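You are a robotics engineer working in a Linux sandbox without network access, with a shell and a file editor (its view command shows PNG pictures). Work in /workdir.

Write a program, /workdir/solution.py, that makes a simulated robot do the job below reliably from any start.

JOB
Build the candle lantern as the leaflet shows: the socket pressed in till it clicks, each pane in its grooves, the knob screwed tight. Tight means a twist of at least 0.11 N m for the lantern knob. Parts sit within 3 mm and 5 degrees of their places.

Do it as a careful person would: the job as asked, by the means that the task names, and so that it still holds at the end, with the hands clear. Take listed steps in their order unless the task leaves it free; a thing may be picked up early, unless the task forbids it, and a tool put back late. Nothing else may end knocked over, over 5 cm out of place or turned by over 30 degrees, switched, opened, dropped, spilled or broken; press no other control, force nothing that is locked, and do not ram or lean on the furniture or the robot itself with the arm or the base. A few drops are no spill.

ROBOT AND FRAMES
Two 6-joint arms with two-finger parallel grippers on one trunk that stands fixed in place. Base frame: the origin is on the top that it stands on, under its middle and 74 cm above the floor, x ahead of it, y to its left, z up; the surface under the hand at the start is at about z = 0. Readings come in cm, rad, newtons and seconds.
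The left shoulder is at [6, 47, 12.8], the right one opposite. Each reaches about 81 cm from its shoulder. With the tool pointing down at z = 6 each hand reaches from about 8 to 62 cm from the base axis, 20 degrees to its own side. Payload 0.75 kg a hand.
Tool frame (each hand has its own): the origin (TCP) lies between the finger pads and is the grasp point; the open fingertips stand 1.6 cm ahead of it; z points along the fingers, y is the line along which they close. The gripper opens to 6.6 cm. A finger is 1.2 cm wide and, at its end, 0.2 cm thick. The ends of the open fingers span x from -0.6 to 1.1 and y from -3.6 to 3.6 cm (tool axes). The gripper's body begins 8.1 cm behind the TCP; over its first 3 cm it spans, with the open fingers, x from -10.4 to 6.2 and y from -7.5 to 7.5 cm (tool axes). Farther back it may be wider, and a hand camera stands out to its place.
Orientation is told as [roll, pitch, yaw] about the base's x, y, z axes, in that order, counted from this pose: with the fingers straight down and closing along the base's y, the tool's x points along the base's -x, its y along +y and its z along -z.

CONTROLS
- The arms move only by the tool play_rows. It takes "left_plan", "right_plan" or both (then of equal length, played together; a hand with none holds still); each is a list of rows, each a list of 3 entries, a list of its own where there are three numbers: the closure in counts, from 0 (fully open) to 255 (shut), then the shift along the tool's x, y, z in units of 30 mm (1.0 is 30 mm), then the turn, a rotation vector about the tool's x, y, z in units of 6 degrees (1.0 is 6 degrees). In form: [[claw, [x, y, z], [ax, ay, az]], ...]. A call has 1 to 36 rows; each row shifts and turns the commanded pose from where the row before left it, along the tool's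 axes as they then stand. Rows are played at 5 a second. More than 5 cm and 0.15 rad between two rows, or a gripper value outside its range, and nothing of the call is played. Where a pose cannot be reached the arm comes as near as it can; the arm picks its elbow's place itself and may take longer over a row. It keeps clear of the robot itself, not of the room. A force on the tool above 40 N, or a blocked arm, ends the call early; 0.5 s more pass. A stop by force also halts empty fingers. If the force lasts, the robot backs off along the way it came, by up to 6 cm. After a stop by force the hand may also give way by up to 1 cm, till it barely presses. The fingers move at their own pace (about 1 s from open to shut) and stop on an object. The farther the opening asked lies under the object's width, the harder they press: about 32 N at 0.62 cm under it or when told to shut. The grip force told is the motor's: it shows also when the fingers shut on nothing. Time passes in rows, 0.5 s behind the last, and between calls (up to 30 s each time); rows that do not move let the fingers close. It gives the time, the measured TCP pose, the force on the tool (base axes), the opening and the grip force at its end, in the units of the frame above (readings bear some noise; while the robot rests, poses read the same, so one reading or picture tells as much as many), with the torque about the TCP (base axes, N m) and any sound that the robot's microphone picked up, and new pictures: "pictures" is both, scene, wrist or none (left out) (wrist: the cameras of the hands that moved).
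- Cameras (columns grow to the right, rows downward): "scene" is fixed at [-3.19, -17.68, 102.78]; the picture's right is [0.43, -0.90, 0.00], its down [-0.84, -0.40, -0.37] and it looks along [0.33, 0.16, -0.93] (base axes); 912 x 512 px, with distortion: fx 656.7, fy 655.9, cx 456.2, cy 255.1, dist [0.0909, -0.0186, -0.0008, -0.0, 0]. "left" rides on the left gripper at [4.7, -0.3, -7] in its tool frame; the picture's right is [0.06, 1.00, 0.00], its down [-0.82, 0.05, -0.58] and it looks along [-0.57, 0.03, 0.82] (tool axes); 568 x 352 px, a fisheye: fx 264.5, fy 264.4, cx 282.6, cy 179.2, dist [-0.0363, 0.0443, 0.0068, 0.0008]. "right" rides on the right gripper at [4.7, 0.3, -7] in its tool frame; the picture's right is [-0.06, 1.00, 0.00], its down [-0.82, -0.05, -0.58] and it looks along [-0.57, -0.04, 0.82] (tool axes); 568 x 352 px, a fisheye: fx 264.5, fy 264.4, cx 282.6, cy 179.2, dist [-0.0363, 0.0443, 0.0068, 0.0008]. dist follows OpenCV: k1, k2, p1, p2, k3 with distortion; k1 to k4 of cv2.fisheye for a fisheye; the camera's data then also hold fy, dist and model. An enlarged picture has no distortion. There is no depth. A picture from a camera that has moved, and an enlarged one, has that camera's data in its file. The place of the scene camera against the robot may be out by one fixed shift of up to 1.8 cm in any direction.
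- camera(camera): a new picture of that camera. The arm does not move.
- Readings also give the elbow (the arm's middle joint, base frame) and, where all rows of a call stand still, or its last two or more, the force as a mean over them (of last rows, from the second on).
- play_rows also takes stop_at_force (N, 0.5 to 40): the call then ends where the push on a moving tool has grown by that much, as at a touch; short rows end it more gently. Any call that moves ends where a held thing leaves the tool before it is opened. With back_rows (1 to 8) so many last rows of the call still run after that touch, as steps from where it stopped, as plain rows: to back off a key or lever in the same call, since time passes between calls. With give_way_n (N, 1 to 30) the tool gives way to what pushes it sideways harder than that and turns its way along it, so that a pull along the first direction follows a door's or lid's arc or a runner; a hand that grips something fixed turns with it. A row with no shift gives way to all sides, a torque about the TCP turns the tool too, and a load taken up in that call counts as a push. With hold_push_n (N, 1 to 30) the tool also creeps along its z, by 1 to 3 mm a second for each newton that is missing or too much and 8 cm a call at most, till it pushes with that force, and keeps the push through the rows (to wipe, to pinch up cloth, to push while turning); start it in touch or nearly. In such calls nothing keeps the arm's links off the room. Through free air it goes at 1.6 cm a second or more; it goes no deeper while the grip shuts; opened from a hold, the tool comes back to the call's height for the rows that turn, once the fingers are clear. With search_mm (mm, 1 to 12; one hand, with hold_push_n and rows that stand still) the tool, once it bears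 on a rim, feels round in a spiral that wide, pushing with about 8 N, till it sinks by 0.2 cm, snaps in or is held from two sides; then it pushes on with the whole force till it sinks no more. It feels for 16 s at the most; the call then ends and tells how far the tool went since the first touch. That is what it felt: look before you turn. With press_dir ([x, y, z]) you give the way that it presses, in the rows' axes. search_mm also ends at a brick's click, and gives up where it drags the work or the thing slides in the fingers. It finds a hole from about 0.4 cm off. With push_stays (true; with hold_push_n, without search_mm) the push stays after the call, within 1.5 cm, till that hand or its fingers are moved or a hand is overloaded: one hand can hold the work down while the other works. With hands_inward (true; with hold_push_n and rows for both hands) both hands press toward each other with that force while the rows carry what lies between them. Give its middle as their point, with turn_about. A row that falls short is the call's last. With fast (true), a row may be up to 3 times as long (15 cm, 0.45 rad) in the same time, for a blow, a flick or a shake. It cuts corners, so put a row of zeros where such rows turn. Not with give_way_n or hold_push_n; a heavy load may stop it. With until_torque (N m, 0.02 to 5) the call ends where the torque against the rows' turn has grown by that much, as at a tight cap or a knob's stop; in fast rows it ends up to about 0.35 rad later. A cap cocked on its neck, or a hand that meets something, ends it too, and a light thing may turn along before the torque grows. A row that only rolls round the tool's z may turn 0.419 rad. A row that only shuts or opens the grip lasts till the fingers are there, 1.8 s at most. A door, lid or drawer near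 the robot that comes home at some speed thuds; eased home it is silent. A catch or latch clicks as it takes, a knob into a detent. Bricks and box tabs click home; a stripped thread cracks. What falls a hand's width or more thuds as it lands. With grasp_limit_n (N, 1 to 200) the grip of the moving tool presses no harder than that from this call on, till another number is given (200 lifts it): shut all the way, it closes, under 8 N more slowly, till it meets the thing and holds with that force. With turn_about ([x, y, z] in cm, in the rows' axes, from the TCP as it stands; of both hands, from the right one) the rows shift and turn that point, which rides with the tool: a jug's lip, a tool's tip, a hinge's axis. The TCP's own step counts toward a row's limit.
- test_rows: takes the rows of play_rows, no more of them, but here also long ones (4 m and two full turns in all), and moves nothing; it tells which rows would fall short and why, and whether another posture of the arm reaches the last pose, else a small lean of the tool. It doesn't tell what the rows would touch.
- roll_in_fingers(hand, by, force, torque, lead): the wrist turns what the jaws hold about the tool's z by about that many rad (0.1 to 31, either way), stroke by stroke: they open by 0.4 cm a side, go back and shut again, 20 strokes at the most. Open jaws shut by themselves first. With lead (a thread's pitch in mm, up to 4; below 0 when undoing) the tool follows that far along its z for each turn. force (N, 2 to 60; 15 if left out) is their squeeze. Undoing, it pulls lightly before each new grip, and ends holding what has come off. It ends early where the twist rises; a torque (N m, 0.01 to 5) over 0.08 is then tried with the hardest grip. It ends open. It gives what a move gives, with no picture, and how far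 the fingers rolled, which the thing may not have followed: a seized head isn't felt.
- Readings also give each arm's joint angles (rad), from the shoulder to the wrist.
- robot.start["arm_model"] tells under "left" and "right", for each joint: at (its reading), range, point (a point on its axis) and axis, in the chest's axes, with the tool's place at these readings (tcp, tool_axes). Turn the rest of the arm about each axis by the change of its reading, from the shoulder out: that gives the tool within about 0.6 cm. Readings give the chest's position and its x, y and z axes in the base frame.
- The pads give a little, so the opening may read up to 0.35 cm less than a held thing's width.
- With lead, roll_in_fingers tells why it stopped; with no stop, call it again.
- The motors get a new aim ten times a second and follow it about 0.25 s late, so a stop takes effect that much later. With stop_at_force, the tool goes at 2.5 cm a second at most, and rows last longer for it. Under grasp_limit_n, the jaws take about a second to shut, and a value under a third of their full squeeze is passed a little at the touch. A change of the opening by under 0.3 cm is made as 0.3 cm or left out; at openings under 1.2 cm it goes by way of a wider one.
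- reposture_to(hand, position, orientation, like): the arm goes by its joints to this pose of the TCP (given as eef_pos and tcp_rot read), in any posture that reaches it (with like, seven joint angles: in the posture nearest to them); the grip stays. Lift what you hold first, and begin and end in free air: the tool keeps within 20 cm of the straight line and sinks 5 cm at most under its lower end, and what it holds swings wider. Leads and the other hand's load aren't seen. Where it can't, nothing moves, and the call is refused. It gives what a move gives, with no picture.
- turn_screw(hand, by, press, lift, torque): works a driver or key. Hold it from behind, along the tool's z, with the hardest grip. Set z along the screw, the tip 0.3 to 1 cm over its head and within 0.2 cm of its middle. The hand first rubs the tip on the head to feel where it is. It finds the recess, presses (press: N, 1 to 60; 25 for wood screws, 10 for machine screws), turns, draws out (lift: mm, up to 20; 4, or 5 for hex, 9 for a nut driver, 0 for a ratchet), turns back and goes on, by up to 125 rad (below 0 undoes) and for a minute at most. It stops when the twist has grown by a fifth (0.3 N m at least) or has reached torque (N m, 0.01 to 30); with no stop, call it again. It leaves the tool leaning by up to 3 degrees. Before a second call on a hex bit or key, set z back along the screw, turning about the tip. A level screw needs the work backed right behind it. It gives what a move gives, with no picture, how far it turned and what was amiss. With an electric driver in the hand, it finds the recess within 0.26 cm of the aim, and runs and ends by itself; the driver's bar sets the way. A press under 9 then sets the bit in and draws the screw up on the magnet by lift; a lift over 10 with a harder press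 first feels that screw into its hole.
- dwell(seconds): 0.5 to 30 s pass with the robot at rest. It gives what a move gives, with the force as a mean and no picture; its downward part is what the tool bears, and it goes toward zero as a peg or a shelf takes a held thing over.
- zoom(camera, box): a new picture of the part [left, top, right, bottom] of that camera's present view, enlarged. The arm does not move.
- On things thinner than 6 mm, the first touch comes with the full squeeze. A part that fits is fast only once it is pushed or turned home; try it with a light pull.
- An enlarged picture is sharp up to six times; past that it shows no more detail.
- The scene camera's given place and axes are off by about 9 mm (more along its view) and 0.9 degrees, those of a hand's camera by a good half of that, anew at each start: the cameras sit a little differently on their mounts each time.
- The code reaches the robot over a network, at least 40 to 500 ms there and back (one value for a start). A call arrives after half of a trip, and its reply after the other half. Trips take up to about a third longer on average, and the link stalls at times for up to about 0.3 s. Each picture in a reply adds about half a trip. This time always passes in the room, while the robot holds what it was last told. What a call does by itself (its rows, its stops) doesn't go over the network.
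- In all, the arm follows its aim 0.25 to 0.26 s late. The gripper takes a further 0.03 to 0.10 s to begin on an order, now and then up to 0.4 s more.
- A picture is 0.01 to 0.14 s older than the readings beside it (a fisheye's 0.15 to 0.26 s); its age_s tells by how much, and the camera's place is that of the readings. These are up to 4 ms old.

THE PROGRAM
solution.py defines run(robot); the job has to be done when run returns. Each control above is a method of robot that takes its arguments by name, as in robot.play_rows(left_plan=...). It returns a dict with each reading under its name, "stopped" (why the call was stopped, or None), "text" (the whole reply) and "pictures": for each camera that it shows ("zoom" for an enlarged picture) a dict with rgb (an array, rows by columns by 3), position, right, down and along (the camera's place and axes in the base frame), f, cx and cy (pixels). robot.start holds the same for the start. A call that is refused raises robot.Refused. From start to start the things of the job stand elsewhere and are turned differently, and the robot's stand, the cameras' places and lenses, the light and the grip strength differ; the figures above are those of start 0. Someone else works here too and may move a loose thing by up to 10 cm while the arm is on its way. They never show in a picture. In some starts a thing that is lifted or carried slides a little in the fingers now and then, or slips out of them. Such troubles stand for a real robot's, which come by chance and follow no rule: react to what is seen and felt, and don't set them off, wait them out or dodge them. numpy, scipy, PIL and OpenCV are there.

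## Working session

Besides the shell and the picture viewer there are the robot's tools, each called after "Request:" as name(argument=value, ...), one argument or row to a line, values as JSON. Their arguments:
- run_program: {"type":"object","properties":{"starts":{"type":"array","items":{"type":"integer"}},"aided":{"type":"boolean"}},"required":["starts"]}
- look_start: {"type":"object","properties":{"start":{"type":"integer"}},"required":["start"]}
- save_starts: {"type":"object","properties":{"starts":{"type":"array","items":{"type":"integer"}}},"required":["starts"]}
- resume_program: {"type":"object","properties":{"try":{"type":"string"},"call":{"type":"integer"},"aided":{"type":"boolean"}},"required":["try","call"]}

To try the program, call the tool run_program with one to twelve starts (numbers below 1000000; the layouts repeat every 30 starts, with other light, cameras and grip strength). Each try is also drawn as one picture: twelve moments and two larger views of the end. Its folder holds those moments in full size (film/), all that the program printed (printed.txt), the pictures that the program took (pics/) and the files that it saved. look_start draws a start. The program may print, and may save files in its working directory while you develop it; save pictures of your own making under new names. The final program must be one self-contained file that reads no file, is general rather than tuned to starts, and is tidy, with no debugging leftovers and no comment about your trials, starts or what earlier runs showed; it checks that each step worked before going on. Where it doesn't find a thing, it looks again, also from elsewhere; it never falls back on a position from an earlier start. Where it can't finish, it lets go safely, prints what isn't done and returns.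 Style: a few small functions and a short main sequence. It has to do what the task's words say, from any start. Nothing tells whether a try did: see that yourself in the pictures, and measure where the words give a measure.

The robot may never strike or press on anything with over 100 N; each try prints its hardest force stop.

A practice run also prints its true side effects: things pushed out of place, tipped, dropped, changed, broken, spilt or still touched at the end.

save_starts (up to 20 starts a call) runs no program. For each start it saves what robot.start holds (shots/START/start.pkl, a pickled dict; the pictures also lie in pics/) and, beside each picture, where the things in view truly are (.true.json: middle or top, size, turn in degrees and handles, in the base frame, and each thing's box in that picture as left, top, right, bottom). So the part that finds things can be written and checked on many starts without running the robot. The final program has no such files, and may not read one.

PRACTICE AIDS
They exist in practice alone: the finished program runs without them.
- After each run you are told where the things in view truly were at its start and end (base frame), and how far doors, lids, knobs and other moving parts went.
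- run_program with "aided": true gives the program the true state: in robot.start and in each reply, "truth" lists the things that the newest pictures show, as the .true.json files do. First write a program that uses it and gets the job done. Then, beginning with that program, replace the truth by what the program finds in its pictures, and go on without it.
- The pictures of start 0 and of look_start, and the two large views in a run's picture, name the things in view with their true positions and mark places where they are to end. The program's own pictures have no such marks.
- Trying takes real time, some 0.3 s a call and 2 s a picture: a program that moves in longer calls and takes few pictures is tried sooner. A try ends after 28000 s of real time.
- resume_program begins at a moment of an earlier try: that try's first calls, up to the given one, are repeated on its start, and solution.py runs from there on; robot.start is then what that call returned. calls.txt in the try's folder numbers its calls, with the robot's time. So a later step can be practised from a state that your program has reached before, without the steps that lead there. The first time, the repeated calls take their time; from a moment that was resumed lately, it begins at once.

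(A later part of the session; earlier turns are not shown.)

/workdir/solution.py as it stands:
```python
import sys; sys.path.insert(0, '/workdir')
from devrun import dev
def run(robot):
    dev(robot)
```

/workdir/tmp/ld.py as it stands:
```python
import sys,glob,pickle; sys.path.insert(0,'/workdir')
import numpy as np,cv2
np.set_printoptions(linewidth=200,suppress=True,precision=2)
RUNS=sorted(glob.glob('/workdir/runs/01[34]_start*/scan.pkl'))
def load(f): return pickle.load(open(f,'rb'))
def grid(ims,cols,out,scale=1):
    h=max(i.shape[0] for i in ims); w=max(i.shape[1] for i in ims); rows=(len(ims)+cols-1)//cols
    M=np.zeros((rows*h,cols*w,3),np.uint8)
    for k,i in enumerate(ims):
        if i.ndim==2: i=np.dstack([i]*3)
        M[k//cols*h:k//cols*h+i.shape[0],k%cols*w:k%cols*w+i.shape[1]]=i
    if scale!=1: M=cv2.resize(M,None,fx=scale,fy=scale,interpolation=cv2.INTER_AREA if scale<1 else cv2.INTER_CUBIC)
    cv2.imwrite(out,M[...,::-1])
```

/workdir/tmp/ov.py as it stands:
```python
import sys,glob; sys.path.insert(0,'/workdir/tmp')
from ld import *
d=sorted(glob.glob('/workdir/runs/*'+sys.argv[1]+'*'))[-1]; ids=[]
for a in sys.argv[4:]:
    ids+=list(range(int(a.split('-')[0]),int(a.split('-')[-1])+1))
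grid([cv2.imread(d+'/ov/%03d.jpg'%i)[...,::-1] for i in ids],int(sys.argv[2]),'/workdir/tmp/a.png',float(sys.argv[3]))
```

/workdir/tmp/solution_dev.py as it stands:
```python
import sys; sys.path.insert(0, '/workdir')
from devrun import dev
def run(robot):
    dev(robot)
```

```bash
cd /workdir && cat devrun.py && cat tmp/sum.py && cp tmp/solution_dev.py solution.py
```

```text
"""dev hooks: logs fits, landings; saves overlays"""
import lantern as m, numpy as np, cv2, os, pickle, sys, traceback
np.set_printoptions(precision=2,suppress=True,linewidth=200)
os.makedirs('ov',exist_ok=True); LOG=open('log.txt','w'); N=[0]; CALL=[0]; TIME=[0]
def log(*a): print('%3d %4.0f'%(CALL[0],TIME[0]),*a,file=LOG,flush=True)
class Rb:
    def __init__(s,r): s.r=r; s.start=r.start
    def __getattr__(s,k):
        f=getattr(s.r,k)
        if not callable(f): return f
        def g(**kw):
            r=f(**kw); CALL[0]+=1; TIME[0]=r.get('time',TIME[0])
            if 'out of reach' in r.get('text',''): log('SHORT',[l for l in r['text'].split('\n') if 'out of reach' in l])
            if r.get('stopped'): log('STOPPED',k,r['stopped'])
            if k not in('play_rows','zoom','camera') or any(x in kw for x in('hold_push_n','until_torque')): log('TEXT',k,r.get('left_eef_pos'),' | '.join(l for l in r['text'].split('\n') if not l.startswith(('left_','right_','chest','time'))))
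            else:
                for l in r['text'].split('\n'):
                    if any(w in l.lower() for w in('sound','click','thud','heard','crack')): log('SOUND',l)
            return r
        return g
_fit=m.fit; _best=m.best_fit
def record(fr,view,pieces,tone,T,spread,a,k,G,match,seen):
    who=fr.f_code.co_name
    N[0]+=1; d=m.offset(G,T); nm=fr.f_locals.get('name','')
    log('fit#%d'%N[0],who,nm,'p',G[:3,3],'d',d[:3],np.degrees(d[3:]),'match %.2f seen %.2f f %.0f'%(match,seen,view.picture['f']))
    im=(255*(view.picture['rgb']/255.)**.65).astype(np.uint8)
    for u in view.outline(m.place(G,pieces),view.mask(view.hidden+list(k.get('hidden',())),4))[1][::2]: cv2.circle(im,tuple((u*8).round().astype(int)),8,(255,0,0),-1,cv2.LINE_AA,3)
    cv2.putText(im,'%d %s %s'%(N[0],who,nm),(5,20),0,.7,(255,255,0),2); cv2.imwrite('ov/%03d.jpg'%N[0],im[...,::-1],[1,92])
    pickle.dump((who,nm,CALL[0],{x:y for x,y in view.picture.items() if x!='rgb'},cv2.imencode('.png',view.picture['rgb'])[1],view.camera,view.hidden,pieces,tone,T,spread,a,k,G),open('ov/%03d.pkl'%N[0],'wb'))
def fit(view,pieces,tone,T,spread,*a,**k):
    r=_fit(view,pieces,tone,T,spread,*a,**k); fr=sys._getframe(1)
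    if fr.f_code.co_name not in('sightings','best_fit','<listcomp>','<genexpr>'): record(fr,view,pieces,tone,T,spread,a,k,*r)
    return r
def best_fit(view,pieces,tone,guesses,spread,**k):
    r=_best(view,pieces,tone,guesses,spread,**k); k.pop('merit',0); record(sys._getframe(1),view,pieces,tone,guesses[0],spread,(),k,*r); return r
m.fit=fit; m.best_fit=best_fit
def wrapm(cls,name,after):
    f=getattr(cls,name)
    def g(*a,**k):
        c=CALL[0]; r=f(*a,**k); after(r,CALL[0]-c,*a,**k); return r
    setattr(cls,name,g)
wrapm(m.Arm,'land',lambda r,n,s,goal,*a,**k: log(' land',s.name,'n',n,'miss %.3f'%s.misplaced(goal),'dz %.2f'%(s.T[2,3]-goal[2,3])))
wrapm(m.Arm,'grip',lambda r,n,s,gap: gap==0 and log(' grip',s.name,s.gap,s.reply[s.name+'_finger_force'],s.T[:3,3]))
wrapm(m.Arm,'level',lambda r,n,s,T,*a,**k: log(' lean',s.name,np.degrees(s.lean)))
wrapm(m.Arm,'move',lambda r,n,s,goal,*a,**k: k.get('trust',1)==0 and log(' push',s.name,'miss',m.offset(s.T,goal)[:3],'F',s.reply[s.name+'_wrist_force']))
wrapm(m.Table,'recognise',lambda r,n,s,*a: log('where',{k:T[:2,3].round(1).tolist() for k,T in s.where.items()}))
def save(t,tag):
    rb=t.left.robot
    for a in t.arms: a.robot=None
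    pickle.dump(t,open('state_%s.pkl'%tag.replace(' ',''),'wb')); log('SAVED',tag,'call',CALL[0])
    for a in t.arms: a.robot=rb
def restore(robot,run,tag):
    import glob
    t=pickle.load(open(glob.glob('/workdir/runs/%s*/state_%s.pkl'%(run,tag.replace(' ','')))[0],'rb'))
    for a in t.arms: a.robot=robot
    return t

def _chart(r,n,s,shots): pickle.dump([(v.picture,v.camera,v.hidden) for v in (a.view(p,q) for a,p,q in shots)],open('survey.pkl','wb'))
wrapm(m.Table,'chart',_chart)
_ins=m.Table.insert
def insert(s,arm,name,home,entry):
    r=_ins(s,arm,name,home,entry); log('DEPTH' if r else 'MISSED','%.2f'%(arm.T[2,3]-home[2,3]),'off %.2f'%arm.misplaced(home)); return r
m.Table.insert=insert
_inst=m.Table.install
def install(s,name,*a):
    save(s,name); _inst(s,name,*a)
m.Table.install=install
_rec=m.Table.recover
def recover(s,arm,name):
    log('TROUBLE',name,repr(sys.exc_info()[1]),arm.name,arm.T[:3,3],arm.gap); save(s,'trouble%d'%CALL[0]); _rec(s,arm,name)
m.Table.recover=recover
_pick=m.Table.pick
def pick(s,name,arm,hold):
    log('PICK',name,arm.name,s.where[name][:3,3]); _pick(s,name,arm,hold)
m.Table.pick=pick
def dev(robot,main=None):
    import time; t0=time.time(); rb=Rb(robot); rb.Refused=robot.Refused
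    try: (main or m.run)(rb)
    except Exception: log(traceback.format_exc()); print(traceback.format_exc()[-600:])
    log('END real %.0f cpu %.0f'%(time.time()-t0,time.process_time()))
_sink=m.Arm.sink
def sink(s,z):
    T=s.T; t0=np.array(s.reply[s.name+'_torque']); log(' free',s.push); _sink(s,z)
    log(' sink dz %.2f'%(s.T[2,3]-z),'F',s.reply[s.name+'_wrist_force'],'turn',1000*m.rotvec(m.inv(T)@s.T),'tq',(np.array(s.reply[s.name+'_torque'])-t0)@T[:3,:3])
m.Arm.sink=sink
wrapm(m.Table,'lies_flat',lambda r,n,s,arm,name,seat: log('FLAT',name,r))
wrapm(m.Table,'leans',lambda r,n,s,arm: log('LEANS',' '.join('%+.2f,%+.2f'%tuple(v) for v in r.values())))
_pinch=m.Table.pinch
def pinch(s,arm,name,yaw):
    log('PINCH',name,yaw); _pinch(s,arm,name,yaw)
m.Table.pinch=pinch
_mr=m.Table.measure_rack
def mr(s,rack,side=0):
    was=s.where[rack]; res=[]
    def f(*a,**k):
        r=_fit(*a,**k)
        if len(a[1])>1: res.append((r,a,k))
        return r
    m.fit=f
    try: _mr(s,rack,side)
    finally:
        m.fit=fit
        if res:
            log('RACK',rack,'was',was[:2,3],'now',s.where[rack][:2,3],'%.1f'%np.degrees(m.heading(s.where[rack])),' '.join('%.2f'%(r[0][1]*r[0][2]) for r in res))
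            r,a,k=max(res,key=lambda r:r[0][1]*r[0][2]); record(sys._getframe(0),a[0],a[1],a[2],a[3],a[4],a[5:],k,*r)
m.Table.measure_rack=mr

_sg=m.Table.sight
def sight(s,arm,again=False):
    res=[]
    def f(*a,**k):
        r=_fit(*a,**k); res.append((r,a,k))
        if len(res)==2:
            q,a,k=max(res,key=lambda r:r[0][1]); record(FR,a[0],a[1],a[2],a[3],a[4],a[5:],k,*q); m.fit=fit
        return r
    FR=sys._getframe(0); m.fit=f
    try: return _sg(s,arm,again)
    finally: m.fit=fit
m.Table.sight=sight
import sys,glob,re
for d in sorted(glob.glob('/workdir/runs/%s*'%sys.argv[1])):
    o=[];nm=''
    for l in open(d+'/log.txt'):
        w=l.split()
        if len(w)<3: continue
        if w[2]=='PICK':
            nm=w[3]+(w[4] if w[4].isdigit() else ''); o.append('|'+nm[:4]+nm[4:][-1:]*nm[-1].isdigit()+('R' if ' right ' in l else ''))
        elif w[2]=='DEPTH': o.append(w[3])
        elif w[2]=='MISSED': o.append('MISS@%s(%s,%s)'%(w[0],w[3],w[5]))
        elif w[2]=='TROUBLE': o.append('!!@%s '%w[0]+re.sub(r'\s+',' ',l[l.index("(")+1:].strip()))
        elif w[2]=='FLAT': o.append('flat' if w[-1]=='True' else 'NOTFLAT')
        elif w[2]=='LEANS': o.append('L%.2f'%max(abs(float(x)) for y in w[3:] for x in y.split(',')))
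        elif w[2]=='PINCH': o.append('PINCH'+w[4])
        elif w[2]=='BREAK': o.append('B'+w[3])
        elif w[2]=='SOUND': o.append(w[-1])
        elif w[2]=='TEXT' and 'rolled' in l: o.append('r'+l.split('rolled: ')[1][:4]+('S' if 'stopped' in l else ''))
        elif w[2]=='STOPPED' and 'left the tool' not in l and 'torque asked' not in l: o.append('STOP@%s %s'%(w[0],' '.join(w[3:16])))
        elif w[2]=='END' or 'Traceback' in l: o.append(l.strip())
    print(d[14:],' '.join(o))
```

Request:
run_program(
  starts=[78,80,83,84,85,86,87,88],
)

```text
start 78: the program ran to its end; ended at 1095 s after 588 calls; force stops 0; side effects: none; picture: runs/045_start78/film.png
truly, at the start (base frame, cm): lantern base middle [25.9, 5.9, 1.1], turned -96.0 degrees; votive candle middle [41.1, -4.2, 2.9], turned 178.0 degrees; grooved post middle [25.5, 33.9, 5.5], turned 90.0 degrees; amber pane middle [38.5, 33.8, 4.4], turned 0.0 degrees; grooved post middle [25.5, 29.3, 5.5], turned 90.0 degrees; amber pane middle [38.5, 29.4, 4.4], turned 0.0 degrees; grooved post middle [25.5, 24.7, 5.5], turned 90.0 degrees; amber pane middle [38.5, 24.8, 4.4], turned 0.0 degrees; grooved post middle [25.5, 20.1, 5.5], turned 90.0 degrees; amber pane middle [38.5, 20.0, 4.4], turned 0.0 degrees; crown frame middle [13.6, -15.1, 0.9], turned 77.0 degrees; lantern roof middle [28.8, -34.0, 3.4], turned -113.0 degrees; copper cowl middle [40.9, -40.4, 0.8], turned 55.0 degrees; candle socket middle [40.6, 2.9, 1.3], turned 167.0 degrees; lantern knob middle [37.2, -13.4, 1.2], turned 141.0 degrees; lantern leaflet middle [58.7, 3.5, 13.3], turned -90.0 degrees
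truly, at the end (base frame, cm): lantern base middle [12.7, 17.2, 1.1], turned -122.0 degrees; votive candle middle [12.7, 17.2, 4.3], turned -65.0 degrees; grooved post middle [11.5, 22.7, 6.0], turned -122.0 degrees; grooved post middle [7.2, 15.9, 6.0], turned -32.0 degrees; amber pane middle [9.4, 19.3, 6.1], turned -122.0 degrees; grooved post middle [14.0, 11.7, 6.0], turned 58.0 degrees; amber pane middle [10.6, 13.8, 6.1], turned -32.0 degrees; crown frame middle [12.8, 17.2, 11.1], turned 58.0 degrees; lantern roof middle [12.8, 17.2, 14.7], turned -122.0 degrees; copper cowl middle [-2.0, 35.3, 0.8], turned -8.0 degrees; candle socket middle [12.7, 17.2, 2.3], turned -160.0 degrees; lantern knob middle [37.2, -13.4, 1.2], turned 141.0 degrees; pouring pan middle [26.5, 59.0, 1.1], turned -90.0 degrees; wick bridge middle [34.5, 59.0, 0.8], turned -90.0 degrees; thumb nut middle [42.0, 61.0, 0.8], turned -90.0 degrees; thumb nut middle [42.0, 68.0, 0.8], turned -90.0 degrees
candle: the candle does not go in
pane 1: the pane 1 does not go in
cowl: a part slipped from the fingers
cowl: the fingers landed on something
cowl: the arm did not get through
cowl: the fingers landed on something
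cowl: the arm did not get through
cowl: the arm did not get through
cowl: the fingers landed on something
cowl: the fingers landed on something
cowl: the fingers landed on something
cowl: the arm did not get through
Stopped: the arm did not get through. Not done: cowl, knob

start 80: the program ran to its end; ended at 1426 s after 638 calls; force stops 0; side effects: none; picture: runs/045_start80/film.png
truly, at the start (base frame, cm): lantern base middle [25.2, -12.0, 1.1], turned 102.0 degrees; votive candle middle [41.0, -2.8, 2.9], turned 157.0 degrees; grooved post middle [25.5, 28.9, 5.5], turned 90.0 degrees; amber pane middle [38.5, 28.8, 4.4], turned 0.0 degrees; grooved post middle [25.5, 24.3, 5.5], turned 90.0 degrees; amber pane middle [38.5, 24.4, 4.4], turned 0.0 degrees; grooved post middle [25.5, 19.7, 5.5], turned 90.0 degrees; amber pane middle [38.5, 19.8, 4.4], turned 0.0 degrees; grooved post middle [25.5, 15.1, 5.5], turned 90.0 degrees; amber pane middle [38.5, 15.0, 4.4], turned 0.0 degrees; crown frame middle [27.6, -28.1, 0.9], turned -102.0 degrees; lantern roof middle [30.0, -50.5, 3.4], turned 79.0 degrees; copper cowl middle [40.6, 6.3, 0.8], turned 174.0 degrees; candle socket middle [59.4, 22.1, 1.3], turned 16.0 degrees; lantern knob middle [44.8, -31.7, 1.2], turned -41.0 degrees; lantern leaflet middle [60.1, -7.8, 13.3], turned -96.0 degrees
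truly, at the end (base frame, cm): lantern base middle [12.5, 16.7, 1.1], turned 52.0 degrees; votive candle middle [12.5, 16.6, 4.3], turned -90.0 degrees; grooved post middle [13.3, 11.1, 6.0], turned 53.0 degrees; amber pane middle [10.1, 13.5, 6.1], turned -38.0 degrees; grooved post middle [18.1, 17.4, 6.0], turned 143.0 degrees; amber pane middle [15.7, 14.2, 6.1], turned -128.0 degrees; grooved post middle [11.8, 22.3, 6.0], turned -128.0 degrees; amber pane middle [15.0, 19.8, 6.1], turned -38.0 degrees; grooved post middle [6.9, 15.9, 6.0], turned -38.0 degrees; amber pane middle [9.4, 19.1, 6.1], turned -128.0 degrees; crown frame middle [12.5, 16.7, 11.1], turned -128.0 degrees; lantern roof middle [12.5, 16.7, 14.7], turned 51.0 degrees; copper cowl middle [12.6, 16.6, 16.5], turned 130.0 degrees; candle socket middle [12.5, 16.7, 2.3], turned -34.0 degrees; lantern knob middle [12.5, 16.7, 18.4], turned -27.0 degrees; pouring pan middle [26.5, 54.0, 1.1], turned -90.0 degrees
socket: the socket is not where it was
socket: a pose is out of reach
socket: a pose is out of reach
candle: the candle does not go in
candle: the candle does not go in
roof: a part slipped from the fingers
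The lantern is built.

start 83: the program ran to its end; ended at 1166 s after 530 calls; force stops 0; side effects: none; picture: runs/045_start83/film.png
truly, at the start (base frame, cm): lantern base middle [31.2, 7.5, 1.1], turned -41.0 degrees; votive candle middle [12.4, 19.5, 2.9], turned -91.0 degrees; grooved post middle [25.5, 38.9, 5.5], turned 90.0 degrees; amber pane middle [38.5, 38.8, 4.4], turned 0.0 degrees; grooved post middle [25.5, 34.3, 5.5], turned 90.0 degrees; amber pane middle [38.5, 34.4, 4.4], turned 0.0 degrees; grooved post middle [25.5, 29.7, 5.5], turned 90.0 degrees; amber pane middle [38.5, 29.8, 4.4], turned 0.0 degrees; grooved post middle [25.5, 25.1, 5.5], turned 90.0 degrees; amber pane middle [38.5, 25.0, 4.4], turned 0.0 degrees; crown frame middle [28.6, -11.4, 0.9], turned 63.0 degrees; lantern roof middle [23.3, -27.6, 3.4], turned -84.0 degrees; copper cowl middle [34.2, -37.2, 0.8], turned 101.0 degrees; candle socket middle [16.8, 6.4, 1.3], turned -11.0 degrees; lantern knob middle [42.2, -19.9, 1.2], turned 157.0 degrees; lantern leaflet middle [57.2, -4.3, 13.3], turned -94.0 degrees
truly, at the end (base frame, cm): lantern base middle [6.7, 20.6, 1.1], turned -43.0 degrees; votive candle middle [6.7, 20.5, 4.3], turned -103.0 degrees; grooved post middle [1.0, 20.4, 6.0], turned -44.0 degrees; amber pane middle [3.8, 23.4, 6.1], turned -134.0 degrees; grooved post middle [6.8, 14.9, 6.0], turned 47.0 degrees; amber pane middle [3.9, 17.7, 6.1], turned -44.0 degrees; crown frame middle [6.7, 20.6, 11.1], turned 137.0 degrees; lantern roof middle [6.8, 20.6, 14.7], turned -43.0 degrees; copper cowl middle [6.8, 20.5, 16.5], turned 148.0 degrees; candle socket middle [6.7, 20.6, 2.3], turned -23.0 degrees; lantern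 knob middle [6.8, 20.6, 18.4], turned 53.0 degrees; pouring pan middle [26.5, 64.0, 1.1], turned -90.0 degrees; wick bridge middle [34.5, 64.0, 0.8], turned -90.0 degrees; thumb nut middle [42.0, 73.0, 0.8], turned -90.0 degrees
The lantern is built.

start 84: the program ran to its end; ended at 1260 s after 543 calls; force stops 0; side effects: none; picture: runs/045_start84/film.png
truly, at the start (base frame, cm): lantern base middle [27.9, 1.7, 1.1], turned 173.0 degrees; votive candle middle [34.7, 13.6, 2.9], turned 22.0 degrees; grooved post middle [25.5, 33.9, 5.5], turned 90.0 degrees; amber pane middle [38.5, 33.8, 4.4], turned 0.0 degrees; grooved post middle [25.5, 29.3, 5.5], turned 90.0 degrees; amber pane middle [38.5, 29.4, 4.4], turned 0.0 degrees; grooved post middle [25.5, 24.7, 5.5], turned 90.0 degrees; amber pane middle [38.5, 24.8, 4.4], turned 0.0 degrees; grooved post middle [25.5, 20.1, 5.5], turned 90.0 degrees; amber pane middle [38.5, 20.0, 4.4], turned 0.0 degrees; crown frame middle [33.2, -16.3, 0.9], turned 170.0 degrees; lantern roof middle [46.2, -36.5, 3.4], turned -98.0 degrees; copper cowl middle [19.2, -41.6, 0.8], turned 162.0 degrees; candle socket middle [30.7, 39.3, 1.3], turned -69.0 degrees; lantern knob middle [13.7, -19.0, 1.2], turned 106.0 degrees; lantern leaflet middle [59.2, 0.8, 13.3], turned -101.0 degrees
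truly, at the end (base frame, cm): lantern base middle [13.1, 18.9, 1.1], turned 150.0 degrees; votive candle middle [13.1, 18.8, 4.3], turned 114.0 degrees; grooved post middle [18.6, 20.4, 6.0], turned 151.0 degrees; amber pane middle [16.6, 16.9, 6.1], turned -120.0 degrees; grooved post middle [11.6, 24.3, 6.0], turned -120.0 degrees; amber pane middle [15.1, 22.3, 6.1], turned -30.0 degrees; grooved post middle [7.6, 17.4, 6.0], turned -30.0 degrees; amber pane middle [9.7, 20.9, 6.1], turned -120.0 degrees; grooved post middle [14.6, 13.4, 6.0], turned 60.0 degrees; amber pane middle [11.1, 15.4, 6.1], turned -30.0 degrees; crown frame middle [13.1, 18.9, 11.1], turned -120.0 degrees; lantern roof middle [13.2, 18.8, 14.7], turned -120.0 degrees; copper cowl middle [13.2, 18.8, 16.5], turned -160.0 degrees; candle socket middle [13.1, 18.9, 2.3], turned -145.0 degrees; lantern knob middle [13.2, 18.8, 18.4], turned 58.0 degrees; pouring pan middle [26.5, 59.0, 1.1], turned -90.0 degrees
The lantern is built.

start 85: the program ran to its end; ended at 1331 s after 607 calls; force stops 0; side effects: none; picture: runs/045_start85/film.png
truly, at the start (base frame, cm): lantern base middle [26.1, -12.3, 1.1], turned 5.0 degrees; votive candle middle [42.3, 14.6, 2.9], turned -19.0 degrees; grooved post middle [20.5, 18.9, 5.5], turned 90.0 degrees; amber pane middle [33.5, 18.8, 4.4], turned 0.0 degrees; grooved post middle [20.5, 14.3, 5.5], turned 90.0 degrees; amber pane middle [33.5, 14.4, 4.4], turned 0.0 degrees; grooved post middle [20.5, 9.7, 5.5], turned 90.0 degrees; amber pane middle [33.5, 9.8, 4.4], turned 0.0 degrees; grooved post middle [20.5, 5.1, 5.5], turned 90.0 degrees; amber pane middle [33.5, 5.0, 4.4], turned 0.0 degrees; crown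 frame middle [3.3, -19.7, 0.9], turned -155.0 degrees; lantern roof middle [29.7, -45.7, 3.4], turned -135.0 degrees; copper cowl middle [24.5, -24.7, 0.8], turned -100.0 degrees; candle socket middle [11.8, 24.1, 1.3], turned -46.0 degrees; lantern knob middle [49.2, -44.4, 1.2], turned -140.0 degrees; lantern leaflet middle [53.0, -13.7, 13.3], turned -88.0 degrees
truly, at the end (base frame, cm): lantern base middle [1.4, 21.3, 1.1], turned 126.0 degrees; votive candle middle [1.4, 21.3, 4.3], turned -105.0 degrees; grooved post middle [2.3, 26.9, 6.0], turned -144.0 degrees; amber pane middle [4.7, 23.6, 6.1], turned -54.0 degrees; grooved post middle [-4.2, 22.2, 6.0], turned -54.0 degrees; amber pane middle [-0.9, 24.6, 6.1], turned -145.0 degrees; grooved post middle [0.5, 15.7, 6.0], turned 35.0 degrees; amber pane middle [-1.8, 18.9, 6.1], turned -54.0 degrees; grooved post middle [7.0, 20.4, 6.0], turned 127.0 degrees; amber pane middle [3.8, 18.1, 6.1], turned -144.0 degrees; crown frame middle [1.4, 21.3, 11.1], turned 36.0 degrees; lantern roof middle [1.4, 21.3, 14.7], turned -55.0 degrees; copper cowl middle [1.4, 21.2, 16.5], turned -96.0 degrees; candle socket middle [1.4, 21.3, 2.3], turned 6.0 degrees; lantern knob middle [1.4, 21.3, 18.4], turned -79.0 degrees; thumb nut middle [37.0, 53.0, 0.8], turned -90.0 degrees
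The lantern is built.

start 86: the program ran to its end; ended at 1180 s after 550 calls; force stops 0; side effects: none; picture: runs/045_start86/film.png
truly, at the start (base frame, cm): lantern base middle [34.2, 2.9, 1.1], turned -21.0 degrees; votive candle middle [12.8, 31.1, 2.9], turned -134.0 degrees; grooved post middle [25.5, 33.9, 5.5], turned 90.0 degrees; amber pane middle [38.5, 33.8, 4.4], turned 0.0 degrees; grooved post middle [25.5, 29.3, 5.5], turned 90.0 degrees; amber pane middle [38.5, 29.4, 4.4], turned 0.0 degrees; grooved post middle [25.5, 24.7, 5.5], turned 90.0 degrees; amber pane middle [38.5, 24.8, 4.4], turned 0.0 degrees; grooved post middle [25.5, 20.1, 5.5], turned 90.0 degrees; amber pane middle [38.5, 20.0, 4.4], turned 0.0 degrees; crown frame middle [27.2, -19.6, 0.9], turned -162.0 degrees; lantern roof middle [21.1, -40.5, 3.4], turned -59.0 degrees; copper cowl middle [39.1, -25.0, 0.8], turned -109.0 degrees; candle socket middle [17.7, -4.3, 1.3], turned 15.0 degrees; lantern knob middle [42.5, -32.1, 1.2], turned -5.0 degrees; lantern leaflet middle [60.7, -9.1, 13.3], turned -92.0 degrees
truly, at the end (base frame, cm): lantern base middle [12.2, 17.1, 1.1], turned -122.0 degrees; votive candle middle [12.2, 17.0, 4.3], turned -46.0 degrees; grooved post middle [13.5, 11.5, 6.0], turned 58.0 degrees; amber pane middle [10.1, 13.7, 6.1], turned -33.0 degrees; grooved post middle [17.8, 18.3, 6.0], turned 148.0 degrees; amber pane middle [15.6, 14.9, 6.1], turned -123.0 degrees; grooved post middle [11.0, 22.6, 6.0], turned -123.0 degrees; amber pane middle [14.4, 20.4, 6.1], turned -33.0 degrees; grooved post middle [6.7, 15.8, 6.0], turned -33.0 degrees; amber pane middle [8.9, 19.2, 6.1], turned -123.0 degrees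; crown frame middle [12.3, 17.1, 11.1], turned 147.0 degrees; lantern roof middle [12.3, 17.0, 14.7], turned -32.0 degrees; copper cowl middle [12.4, 17.0, 16.5], turned -82.0 degrees; candle socket middle [12.2, 17.1, 2.3], turned 15.0 degrees; lantern knob middle [12.3, 17.0, 18.4], turned 5.0 degrees; pouring pan middle [26.5, 59.0, 1.1], turned -90.0 degrees
The lantern is built.

start 87: the program ran to its end; ended at 1183 s after 538 calls; force stops 0; side effects: none; picture: runs/045_start87/film.png
truly, at the start (base frame, cm): lantern base middle [34.3, 8.4, 1.1], turned -79.0 degrees; votive candle middle [29.7, 41.0, 2.9], turned -133.0 degrees; grooved post middle [25.5, 33.9, 5.5], turned 90.0 degrees; amber pane middle [38.5, 33.8, 4.4], turned 0.0 degrees; grooved post middle [25.5, 29.3, 5.5], turned 90.0 degrees; amber pane middle [38.5, 29.4, 4.4], turned 0.0 degrees; grooved post middle [25.5, 24.7, 5.5], turned 90.0 degrees; amber pane middle [38.5, 24.8, 4.4], turned 0.0 degrees; grooved post middle [25.5, 20.1, 5.5], turned 90.0 degrees; amber pane middle [38.5, 20.0, 4.4], turned 0.0 degrees; crown frame middle [13.3, -23.1, 0.9], turned 119.0 degrees; lantern roof middle [43.7, -41.9, 3.4], turned -127.0 degrees; copper cowl middle [28.8, -8.6, 0.8], turned 160.0 degrees; candle socket middle [19.8, 13.7, 1.3], turned -21.0 degrees; lantern knob middle [25.1, -15.2, 1.2], turned 123.0 degrees; wick bridge middle [34.5, 59.0, 0.8], turned -90.0 degrees
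truly, at the end (base frame, cm): lantern base middle [7.9, 21.4, 1.1], turned -130.0 degrees; grooved post middle [7.5, 27.1, 6.0], turned -130.0 degrees; grooved post middle [2.2, 20.9, 6.0], turned -41.0 degrees; amber pane middle [4.9, 24.0, 6.1], turned -130.0 degrees; crown frame middle [7.9, 21.4, 11.1], turned 49.0 degrees; lantern roof middle [7.9, 21.4, 14.7], turned -132.0 degrees; copper cowl middle [8.0, 21.4, 16.5], turned 161.0 degrees; lantern knob middle [7.9, 21.4, 18.4], turned 115.0 degrees; pouring pan middle [26.5, 59.0, 1.1], turned -90.0 degrees; wick bridge middle [34.5, 59.0, 0.8], turned -90.0 degrees; thumb nut middle [42.0, 61.0, 0.8], turned -90.0 degrees; thumb nut middle [42.0, 68.0, 0.8], turned -90.0 degrees
cowl: a part slipped from the fingers
The lantern is built.

start 88: the program ran to its end; ended at 1233 s after 559 calls; force stops 0; side effects: none; picture: runs/045_start88/film.png
truly, at the start (base frame, cm): lantern base middle [31.8, -10.8, 1.1], turned -82.0 degrees; votive candle middle [36.4, -23.1, 2.9], turned -11.0 degrees; grooved post middle [25.5, 28.9, 5.5], turned 90.0 degrees; amber pane middle [38.5, 28.8, 4.4], turned 0.0 degrees; grooved post middle [25.5, 24.3, 5.5], turned 90.0 degrees; amber pane middle [38.5, 24.4, 4.4], turned 0.0 degrees; grooved post middle [25.5, 19.7, 5.5], turned 90.0 degrees; amber pane middle [38.5, 19.8, 4.4], turned 0.0 degrees; grooved post middle [25.5, 15.1, 5.5], turned 90.0 degrees; amber pane middle [38.5, 15.0, 4.4], turned 0.0 degrees; crown frame middle [17.4, -27.5, 0.9], turned 28.0 degrees; lantern roof middle [27.7, -43.6, 3.4], turned -22.0 degrees; copper cowl middle [33.1, -31.6, 0.8], turned -95.0 degrees; candle socket middle [33.3, 8.7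, 1.3], turned 142.0 degrees; lantern knob middle [12.8, -7.3, 1.2], turned -22.0 degrees; lantern leaflet middle [57.0, -9.0, 13.3], turned -82.0 degrees
truly, at the end (base frame, cm): lantern base middle [12.6, 18.0, 1.1], turned -126.0 degrees; grooved post middle [13.5, 12.4, 6.0], turned 54.0 degrees; amber pane middle [10.3, 14.7, 6.1], turned -36.0 degrees; grooved post middle [18.2, 18.9, 6.0], turned 144.0 degrees; grooved post middle [7.0, 17.1, 6.0], turned -37.0 degrees; crown frame middle [12.6, 18.0, 11.1], turned -36.0 degrees; lantern roof middle [12.7, 17.9, 14.7], turned -36.0 degrees; copper cowl middle [12.6, 17.8, 16.5], turned -58.0 degrees; lantern knob middle [12.7, 17.9, 18.4], turned -50.0 degrees; pouring pan middle [26.5, 54.0, 1.1], turned -90.0 degrees; wick bridge middle [34.5, 54.0, 0.8], turned -90.0 degrees; thumb nut middle [42.0, 56.0, 0.8], turned -90.0 degrees
base: a part slipped from the fingers
cowl: a part slipped from the fingers
The lantern is built.
```

```bash
cd /workdir && python tmp/sum.py 045 && grep -n -A60 "PICK cowl" runs/045_start78/log.txt | cut -c1-220 | tail -120
```

```text
045_start78 |base |sock snap -0.15 |candR |cand MISS@123(1.90,0.10) !!@124 'the candle does not go in') left [13.84 18. 9.52] 3.42 -0.11 |post1 -0.14 |post2 -0.13 |post3 -0.14 |post4 -0.05 L0.03 |pane1 MISS@241(8.72,0.52) !!@242 'the pane 1 does not go in') left [16.9 15.53 19.28] 0.19 -0.06 L0.05 |pane2 -0.03 L0.04 |pane3 -0.06 L0.02 |pane4 -0.02 L0.02 |crowR |crow -0.06 flat |roofR |roof 0.05 flat |cowlR |cowl !!@470 'a part slipped from the fingers') left [ 9.57 16.47 22.28] 0.0 |cowl !!@489 'the fingers landed on something') left [-0.81 35.11 4.7 ] 3.61 |cowl !!@499 'the arm did not get through') left [-1.01 35.37 5.12] 3.61 |cowl !!@512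 'the fingers landed on something') left [-0.79 35.2 4.87] 3.61 |cowl !!@523 'the arm did not get through') left [-0.82 35.26 4.97] 3.61 |cowl !!@534 'the arm did not get through') left [-0.75 35.13 4.96] 3.61 |cowl !!@549 'the fingers landed on something') left [-0.84 35.13 4.73] 3.61 |cowl !!@562 'the fingers landed on something') left [-0.74 35.02 4.87] 3.61 |cowl !!@576 'the fingers landed on something') left [-0.85 35.19 4.78] 3.61 |cowl 588 1094 END real 1229 cpu 81
045_start80 |baseR |base |sock !!@86 'the socket is not where it was') left [61.24 22.1 4.48] 6.2 |sock !!@95 'a pose is out of reach') left [66.44 22.49 8.79] 6.2 |sock !!@101 'a pose is out of reach') left [49.65 29.73 26.65] 6.6 |sock |sock snap -0.19 |candR |cand MISS@191(1.92,0.13) !!@192 'the candle does not go in') left [13.39 17.86 9.3 ] 3.43 MISS@200(1.87,0.09) !!@201 'the candle does not go in') left [13.23 17.79 9.08] 3.43 -0.10 |post1 -0.09 |post2 -0.11 |post3 -0.14 |post4 -0.09 L0.04 |pane1 -0.03 L0.02 |pane2 -0.01 L0.02 |pane3 -0.04 L0.04 |pane4 -0.06 L0.36 PINCH4 L0.02 |crowR |crow -0.08 flat |roofR !!@498 'a part slipped from the fingers') right [ 27.12 -34.57 13. ] 0.0 |roofR |roof 0.06 flat |cowl 0.00 |knobR |knob -0.06 r7.50 r7.50 r7.50 r7.50 r7.50 r2.07S r0.52S flat flat 638 1426 END real 1780 cpu 84
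045_start83 |cand |base |sock -0.10 snap |cand -0.13 |post1 -0.16 |post2 -0.17 |post3 -0.12 |post4 -0.09 L0.02 |pane1 -0.04 L0.03 |pane2 -0.12 L0.03 |pane3 -0.06 L0.02 |pane4 0.21 L0.01 |crowR |crow -0.22 flat |roofR |roof -0.04 flat |cowlR |cowl -0.06 |knobR |knob -0.08 r7.50 r7.50 r7.50 r7.50 r7.50 r2.98S r0.47S flat flat 530 1166 END real 1549 cpu 75
045_start84 |base |sock snap -0.16 |cand -0.16 |post1 -0.14 |post2 -0.18 |post3 -0.21 |post4 -0.10 L0.05 |pane1 -0.00 L0.04 |pane2 -0.07 L0.03 |pane3 -0.02 L0.02 |pane4 0.03 L0.03 |crowR |crow -0.19 flat |roofR |roof 0.07 flat |cowlR |cowl -0.07 |knobR |knob -0.02 r7.50 r7.50 r7.50 r7.50 r7.50 r3.07S r0.47S flat flat 543 1260 END real 1626 cpu 74
045_start85 |sock |crowR |baseR |base |sock snap -0.11 |cand -0.04 |post1 -0.11 |post2 -0.08 |post3 -0.09 |post4 -0.08 L0.02 |pane1 -0.02 L0.03 |pane2 -0.01 L0.01 |pane3 0.04 L0.04 |pane4 0.10 L0.06 |crowR |crow -0.20 flat |roofR |roof 0.07 flat |cowlR |cowl -0.01 |knobR |knob -0.02 r7.50 r7.50 r7.50 r7.50 r7.50 r0.66S r0.43S flat flat 607 1331 END real 1679 cpu 76
045_start86 |base |sock snap -0.15 |cand -0.10 |post1 -0.07 |post2 -0.08 |post3 -0.11 |post4 -0.10 L0.03 |pane1 -0.10 L0.02 |pane2 0.01 L0.07 |pane3 -0.05 L0.06 |pane4 -0.08 L0.03 |crowR |crow -0.22 flat |roofR |roof 0.05 flat |cowlR |cowl -0.08 |knobR |knob -0.10 r7.50 r7.50 r7.50 r7.50 r7.50 r0.68S r0.43S flat flat 550 1180 END real 1465 cpu 76
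045_start87 |base |sock snap -0.09 |cand -0.18 |post1 -0.11 |post2 -0.16 |post3 -0.06 |post4 -0.05 L0.05 |pane1 -0.05 L0.03 |pane2 -0.05 L0.03 |pane3 -0.10 L0.04 |pane4 -0.08 L0.02 |crowR |crow -0.11 flat |roofR |roof -0.04 flat |cowlR |cowl thud !!@432 'a part slipped from the fingers') left [10.61 14.6 20.48] 0.0 |cowl -0.07 |knobR |knob 0.02 r7.50 r7.50 r7.50 r7.50 r7.50 r0.66S r0.83S flat flat 538 1183 END real 1555 cpu 75
045_start88 |baseR |base !!@75 'a part slipped from the fingers') left [17.42 1.15 14.04] 0.0 |base |sock snap -0.18 |candR |cand -0.11 |post1 -0.19 |post2 -0.14 |post3 -0.13 |post4 -0.14 L0.03 |pane1 -0.02 L0.02 |pane2 -0.04 L0.02 |pane3 -0.05 L0.02 |pane4 -0.06 L0.02 |crowR |crow -0.12 flat |roofR |roof 0.01 flat |cowlR |cowl !!@474 'a part slipped from the fingers') left [14.9 -1.18 14.83] 0.0 |cowl -0.09 |knob -0.14 r7.50 r7.50 r7.50 r7.50 r7.50 r2.07S r0.80S flat flat 559 1233 END real 1561 cpu 75
364:438  844 PICK cowl right [ 41.24 -39.88  -0.  ]
365-442  855 fit#115 measure cowl p [ 41.02 -40.45   0.19] d [-0.22 -0.57  0.19] [-0.06 -0.09 -0.  ] match 0.93 seen 1.00 f 869
366-447  865  land right n 4 miss 0.087 dz -0.01
367-448  865 fit#116 measure cowl p [ 40.98 -40.45   0.19] d [-0.04 -0.   -0.01] [-0.07 -0.08 -0.  ] match 0.87 seen 0.89 f 748
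368-449  867  push right miss [ 0.01 -0.06 -0.04] F [-1.2, -0.6, 0.9]
369-450  868  grip right 1.67 31.2 [ 41.23 -40.45   2.59]
370-453  878  push right miss [0.43 0.11 0.55] F [1.4, -2.0, 14.6]
371:455  880 PICK cowl left [15.94 -0.38  0.  ]
372-459  895 fit#117 measure cowl p [16.35  0.1  -0.19] d [ 0.4   0.48 -0.19] [ 0.24 -0.18 -0.01] match 0.85 seen 1.00 f 925
373-462  901  land left n 2 miss 0.106 dz 0.09
374-463  901 fit#118 measure cowl p [16.28  0.2  -0.19] d [-0.06  0.1  -0.  ] [-0.12 -0.17 -0.  ] match 0.77 seen 0.89 f 824
375-464  902  push left miss [0.09 0.03 0.03] F [0.0, -1.3, 1.8]
376-465  904  grip left 1.6 30.9 [16.43  0.03  2.21]
377-468  910 fit#119 inspect cowl p [ 0.03 -0.02  0.62] d [ 0.03 -0.02  0.62] [-0.69  0.33 -0.07] match 0.84 seen 0.71 f 776
378-469  910 fit#120 sight  p [13.85 17.35 -0.4 ] d [ 0.22 -0.17 -0.02] [-0.03 -0.02 -0.28] match 1.00 seen 0.75 f 449
379-469  910  lean left [ 2.69 -2.28 -0.64]
380-470  912 STOPPED play_rows stopped in row 1 (left hand): the held thing left the tool; the commanded pose is now the measured one
381-470  912 TROUBLE cowl Trouble('a part slipped from the fingers') left [ 9.57 16.47 22.28] 0.0
382-470  912 SAVED trouble470 call 470
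383-472  915  push left miss [-0.02  0.01 -0.21] F [0.2, 3.2, -3.1]
384:480  932 PICK cowl left [-0.95 35.48  0.  ]
385-483  938 fit#121 measure cowl p [-0.64 35.26  1.1 ] d [ 0.31 -0.22  1.1 ] [-0.01  0.   -0.01] match 0.96 seen 0.61 f 812
386-486  944  land left n 2 miss 0.055 dz 0.08
387-487  944 fit#122 measure cowl p [-0.57 35.29  1.19] d [0.07 0.03 0.08] [ 0.5   0.11 -0.01] match 0.82 seen 0.89 f 822
388-488  945 SHORT ["left hand out of reach, approached as far as the arm can: row 1 (row 1: the arm would meet the robot's body; short by 0.3 cm and 0.0 rad)"]
389-488  945  push left miss [-0.1   0.01  1.13] F [-1.2, 0.5, 2.4]
390-489  946 SHORT ["left hand out of reach, approached as far as the arm can: row 1 (row 1: the arm would meet the robot's body; short by 1.1 cm and 0.017 rad)"]
391-489  946  push left miss [-0.06 -0.    1.36] F [0.1, -1.6, 1.8]
392-489  946 TROUBLE cowl Trouble('the fingers landed on something') left [-0.81 35.11  4.7 ] 3.61
393-489  946 SAVED trouble489 call 489
394-491  948  push left miss [ 0.25  0.19 -0.27] F [2.2, 2.5, -2.4]
395:494  953 PICK cowl left [-0.76 35.07  0.  ]
396-497  957 fit#123 measure cowl p [-0.63 35.33  1.07] d [0.13 0.25 1.07] [-0.01  0.02 -0.  ] match 0.96 seen 0.54 f 808
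397-499  961 SHORT ["left hand out of reach, approached as far as the arm can: row 6 (row 6: the arm would meet the robot's body; short by 0.4 cm and 0.0 rad)"]
398-499  961 TROUBLE cowl Trouble('the arm did not get through') left [-1.01 35.37  5.12] 3.61
399-499  961 SAVED trouble499 call 499
400-501  963  push left miss [ 0.25  0.05 -0.4 ] F [2.5, 2.9, -1.2]
401:504  968 PICK cowl left [-0.78 35.06  0.  ]
402-507  972 fit#124 measure cowl p [-0.63 35.28  1.06] d [0.15 0.21 1.06] [-0.01  0.01  0.  ] match 0.97 seen 0.54 f 810
403-509  976  land left n 1 miss 0.080 dz 0.23
404-510  976 fit#125 measure cowl p [-0.58 35.3   1.15] d [0.05 0.03 0.09] [0.52 0.15 0.01] match 0.85 seen 0.89 f 829
405-511  977 SHORT ["left hand out of reach, approached as far as the arm can: row 1 (row 1: the arm would meet the robot's body; short by 0.4 cm and 0.0 rad)"]
406-511  977  push left miss [-0.04  0.06  1.28] F [-0.9, -0.1, 2.5]
407-512  978 SHORT ["left hand out of reach, approached as far as the arm can: row 1 (row 1: the arm would meet the robot's body; short by 1.2 cm and 0.017 rad)"]
408-512  978  push left miss [-0.03  0.07  1.57] F [0.1, 0.4, 1.8]
409-512  978 TROUBLE cowl Trouble('the fingers landed on something') left [-0.79 35.2   4.87] 3.61
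410-512  978 SAVED trouble512 call 512
411-514  981  push left miss [ 0.07  0.17 -0.39] F [1.3, 2.2, -0.5]
412:517  985 PICK cowl left [-0.83 35.06  0.  ]
413-520  990 fit#126 measure cowl p [-0.62 35.32  1.07] d [0.2  0.26 1.07] [-0.01  0.01 -0.  ] match 0.96 seen 0.55 f 809
414-523  995 SHORT ["left hand out of reach, approached as far as the arm can: row 6 (row 6: the arm would meet the robot's body; short by 0.3 cm and 0.0 rad)"]
415-523  995 TROUBLE cowl Trouble('the arm did not get through') left [-0.82 35.26  4.97] 3.61
416-523  995 SAVED trouble523 call 523
417-525  998  push left miss [ 0.19  0.24 -0.29] F [1.0, 2.8, -1.6]
418:528 1002 PICK cowl left [-0.75 35.06  0.  ]
419-531 1006 fit#127 measure cowl p [-0.63 35.32  1.09] d [0.12 0.26 1.09] [-0.02  0.01  0.  ] match 0.98 seen 0.54 f 808
420-534 1012 SHORT ["left hand out of reach, approached as far as the arm can: row 6 (row 6: the arm would meet the robot's body; short by 0.3 cm and 0.0 rad)"]
421-534 1012 TROUBLE cowl Trouble('the arm did not get through') left [-0.75 35.13  4.96] 3.61
422-534 1012 SAVED trouble534 call 534
423-536 1015  push left miss [ 0.06  0.14 -0.37] F [0.5, 2.0, -1.4]
424:539 1019 PICK cowl left [-0.81 35.06  0.  ]
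425-542 1024 fit#128 measure cowl p [-0.63 35.31  1.06] d [0.18 0.25 1.06] [-0.02  0.02 -0.01] match 0.96 seen 0.60 f 809
426-546 1032  land left n 3 miss 0.072 dz 0.10
427-547 1032 fit#129 measure cowl p [-0.58 35.29  1.17] d [ 0.05 -0.03  0.1 ] [0.5  0.08 0.  ] match 0.80 seen 0.89 f 814
428-548 1033 SHORT ["left hand out of reach, approached as far as the arm can: row 2 (row 2: the arm would meet the robot's body; short by 0.5 cm and 0.0 rad)"]
429-548 1033  push left miss [-0.09  0.01  1.12] F [-1.1, 0.1, 1.5]
430-549 1034 SHORT ["left hand out of reach, approached as far as the arm can: row 1 (row 1: the arm would meet the robot's body; short by 1.1 cm and 0.017 rad)"]
431-549 1034  push left miss [-0.08  0.02  1.41] F [0.1, -0.2, 1.9]
432-549 1034 TROUBLE cowl Trouble('the fingers landed on something') left [-0.84 35.13  4.73] 3.61
433-549 1034 SAVED trouble549 call 549
434-551 1036  push left miss [ 0.11  0.15 -0.4 ] F [0.9, 2.3, -0.8]
435:554 1041 PICK cowl left [-0.81 35.04  0.  ]
436-557 1045 fit#130 measure cowl p [-0.63 35.29  1.06] d [0.19 0.25 1.06] [ 0.01 -0.03  0.  ] match 0.96 seen 0.63 f 801
437-559 1049  land left n 1 miss 0.087 dz 0.23
438-560 1049 fit#131 measure cowl p [-0.54 35.26  1.12] d [ 0.09 -0.02  0.05] [ 0.54 -0.05 -0.01] match 0.86 seen 0.90 f 825
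439-561 1050 SHORT ["left hand out of reach, approached as far as the arm can: row 1 (row 1: the arm would meet the robot's body; short by 0.4 cm and 0.0 rad)"]
440-561 1050  push left miss [-0.15 -0.01  1.31] F [-1.1, -0.1, 2.0]
441-562 1051 SHORT ["left hand out of reach, approached as far as the arm can: row 1 (row 1: the arm would meet the robot's body; short by 1.3 cm and 0.017 rad)"]
442-562 1051  push left miss [-0.14 -0.    1.6 ] F [0.2, 0.6, 1.9]
443-562 1051 TROUBLE cowl Trouble('the fingers landed on something') left [-0.74 35.02  4.87] 3.61
444-562 1051 SAVED trouble562 call 562
445-564 1054  push left miss [ 0.03  0.18 -0.4 ] F [1.2, 1.9, -1.7]
446:567 1058 PICK cowl left [-0.81 35.04  0.  ]
447-570 1062 fit#132 measure cowl p [-0.64 35.29  1.1 ] d [0.18 0.25 1.1 ] [-0.02  0.02 -0.01] match 0.95 seen 0.61 f 810
448-573 1068  land left n 2 miss 0.082 dz 0.12
449-574 1068 fit#133 measure cowl p [-0.57 35.29  1.17] d [ 0.07 -0.    0.07] [ 0.52  0.07 -0.  ] match 0.81 seen 0.89 f 822
450-575 1070 SHORT ["left hand out of reach, approached as far as the arm can: row 2 (row 2: the arm would meet the robot's body; short by 0.5 cm and 0.0 rad)"]
451-575 1070  push left miss [-0.11  0.07  1.18] F [-0.5, -0.4, 2.2]
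452-576 1070 SHORT ["left hand out of reach, approached as far as the arm can: row 1 (row 1: the arm would meet the robot's body; short by 1.2 cm and 0.017 rad)"]
453-576 1070  push left miss [-0.1   0.08  1.46] F [0.1, 0.6, 1.6]
454-576 1070 TROUBLE cowl Trouble('the fingers landed on something') left [-0.85 35.19  4.78] 3.61
455-576 1070 SAVED trouble576 call 576
456-578 1073  push left miss [ 0.11  0.15 -0.41] F [1.1, 2.4, -1.2]
457:581 1077 PICK cowl left [-0.78 35.05  0.  ]
458-584 1082 fit#134 measure cowl p [-0.58 35.24  1.09] d [0.2  0.19 1.09] [ 0.01 -0.03 -0.01] match 0.95 seen 0.60 f 802
459-586 1086 SHORT ["left hand out of reach, approached as far as the arm can: row 6 (row 6: the arm would meet the robot's body; short by 0.4 cm and 0.0 rad)"]
460-588 1094 END real 1229 cpu 81
```

View /workdir/runs/045_start78/film.png

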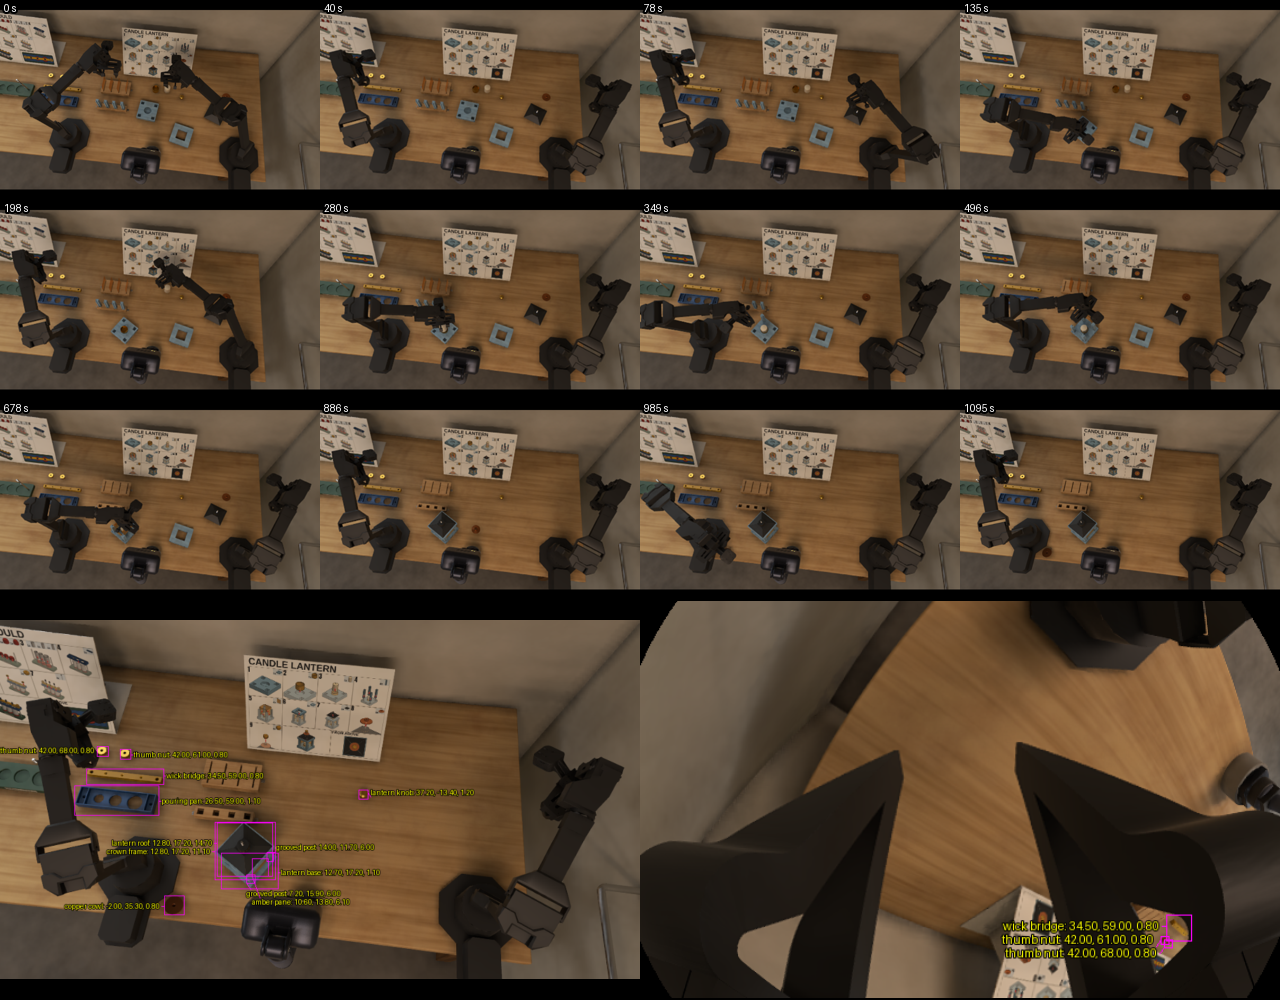

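```bash
cd /workdir && python tmp/ov.py 045_start78 3 0.6 117 118 119 120 121 122
```

```text
(no output)
```

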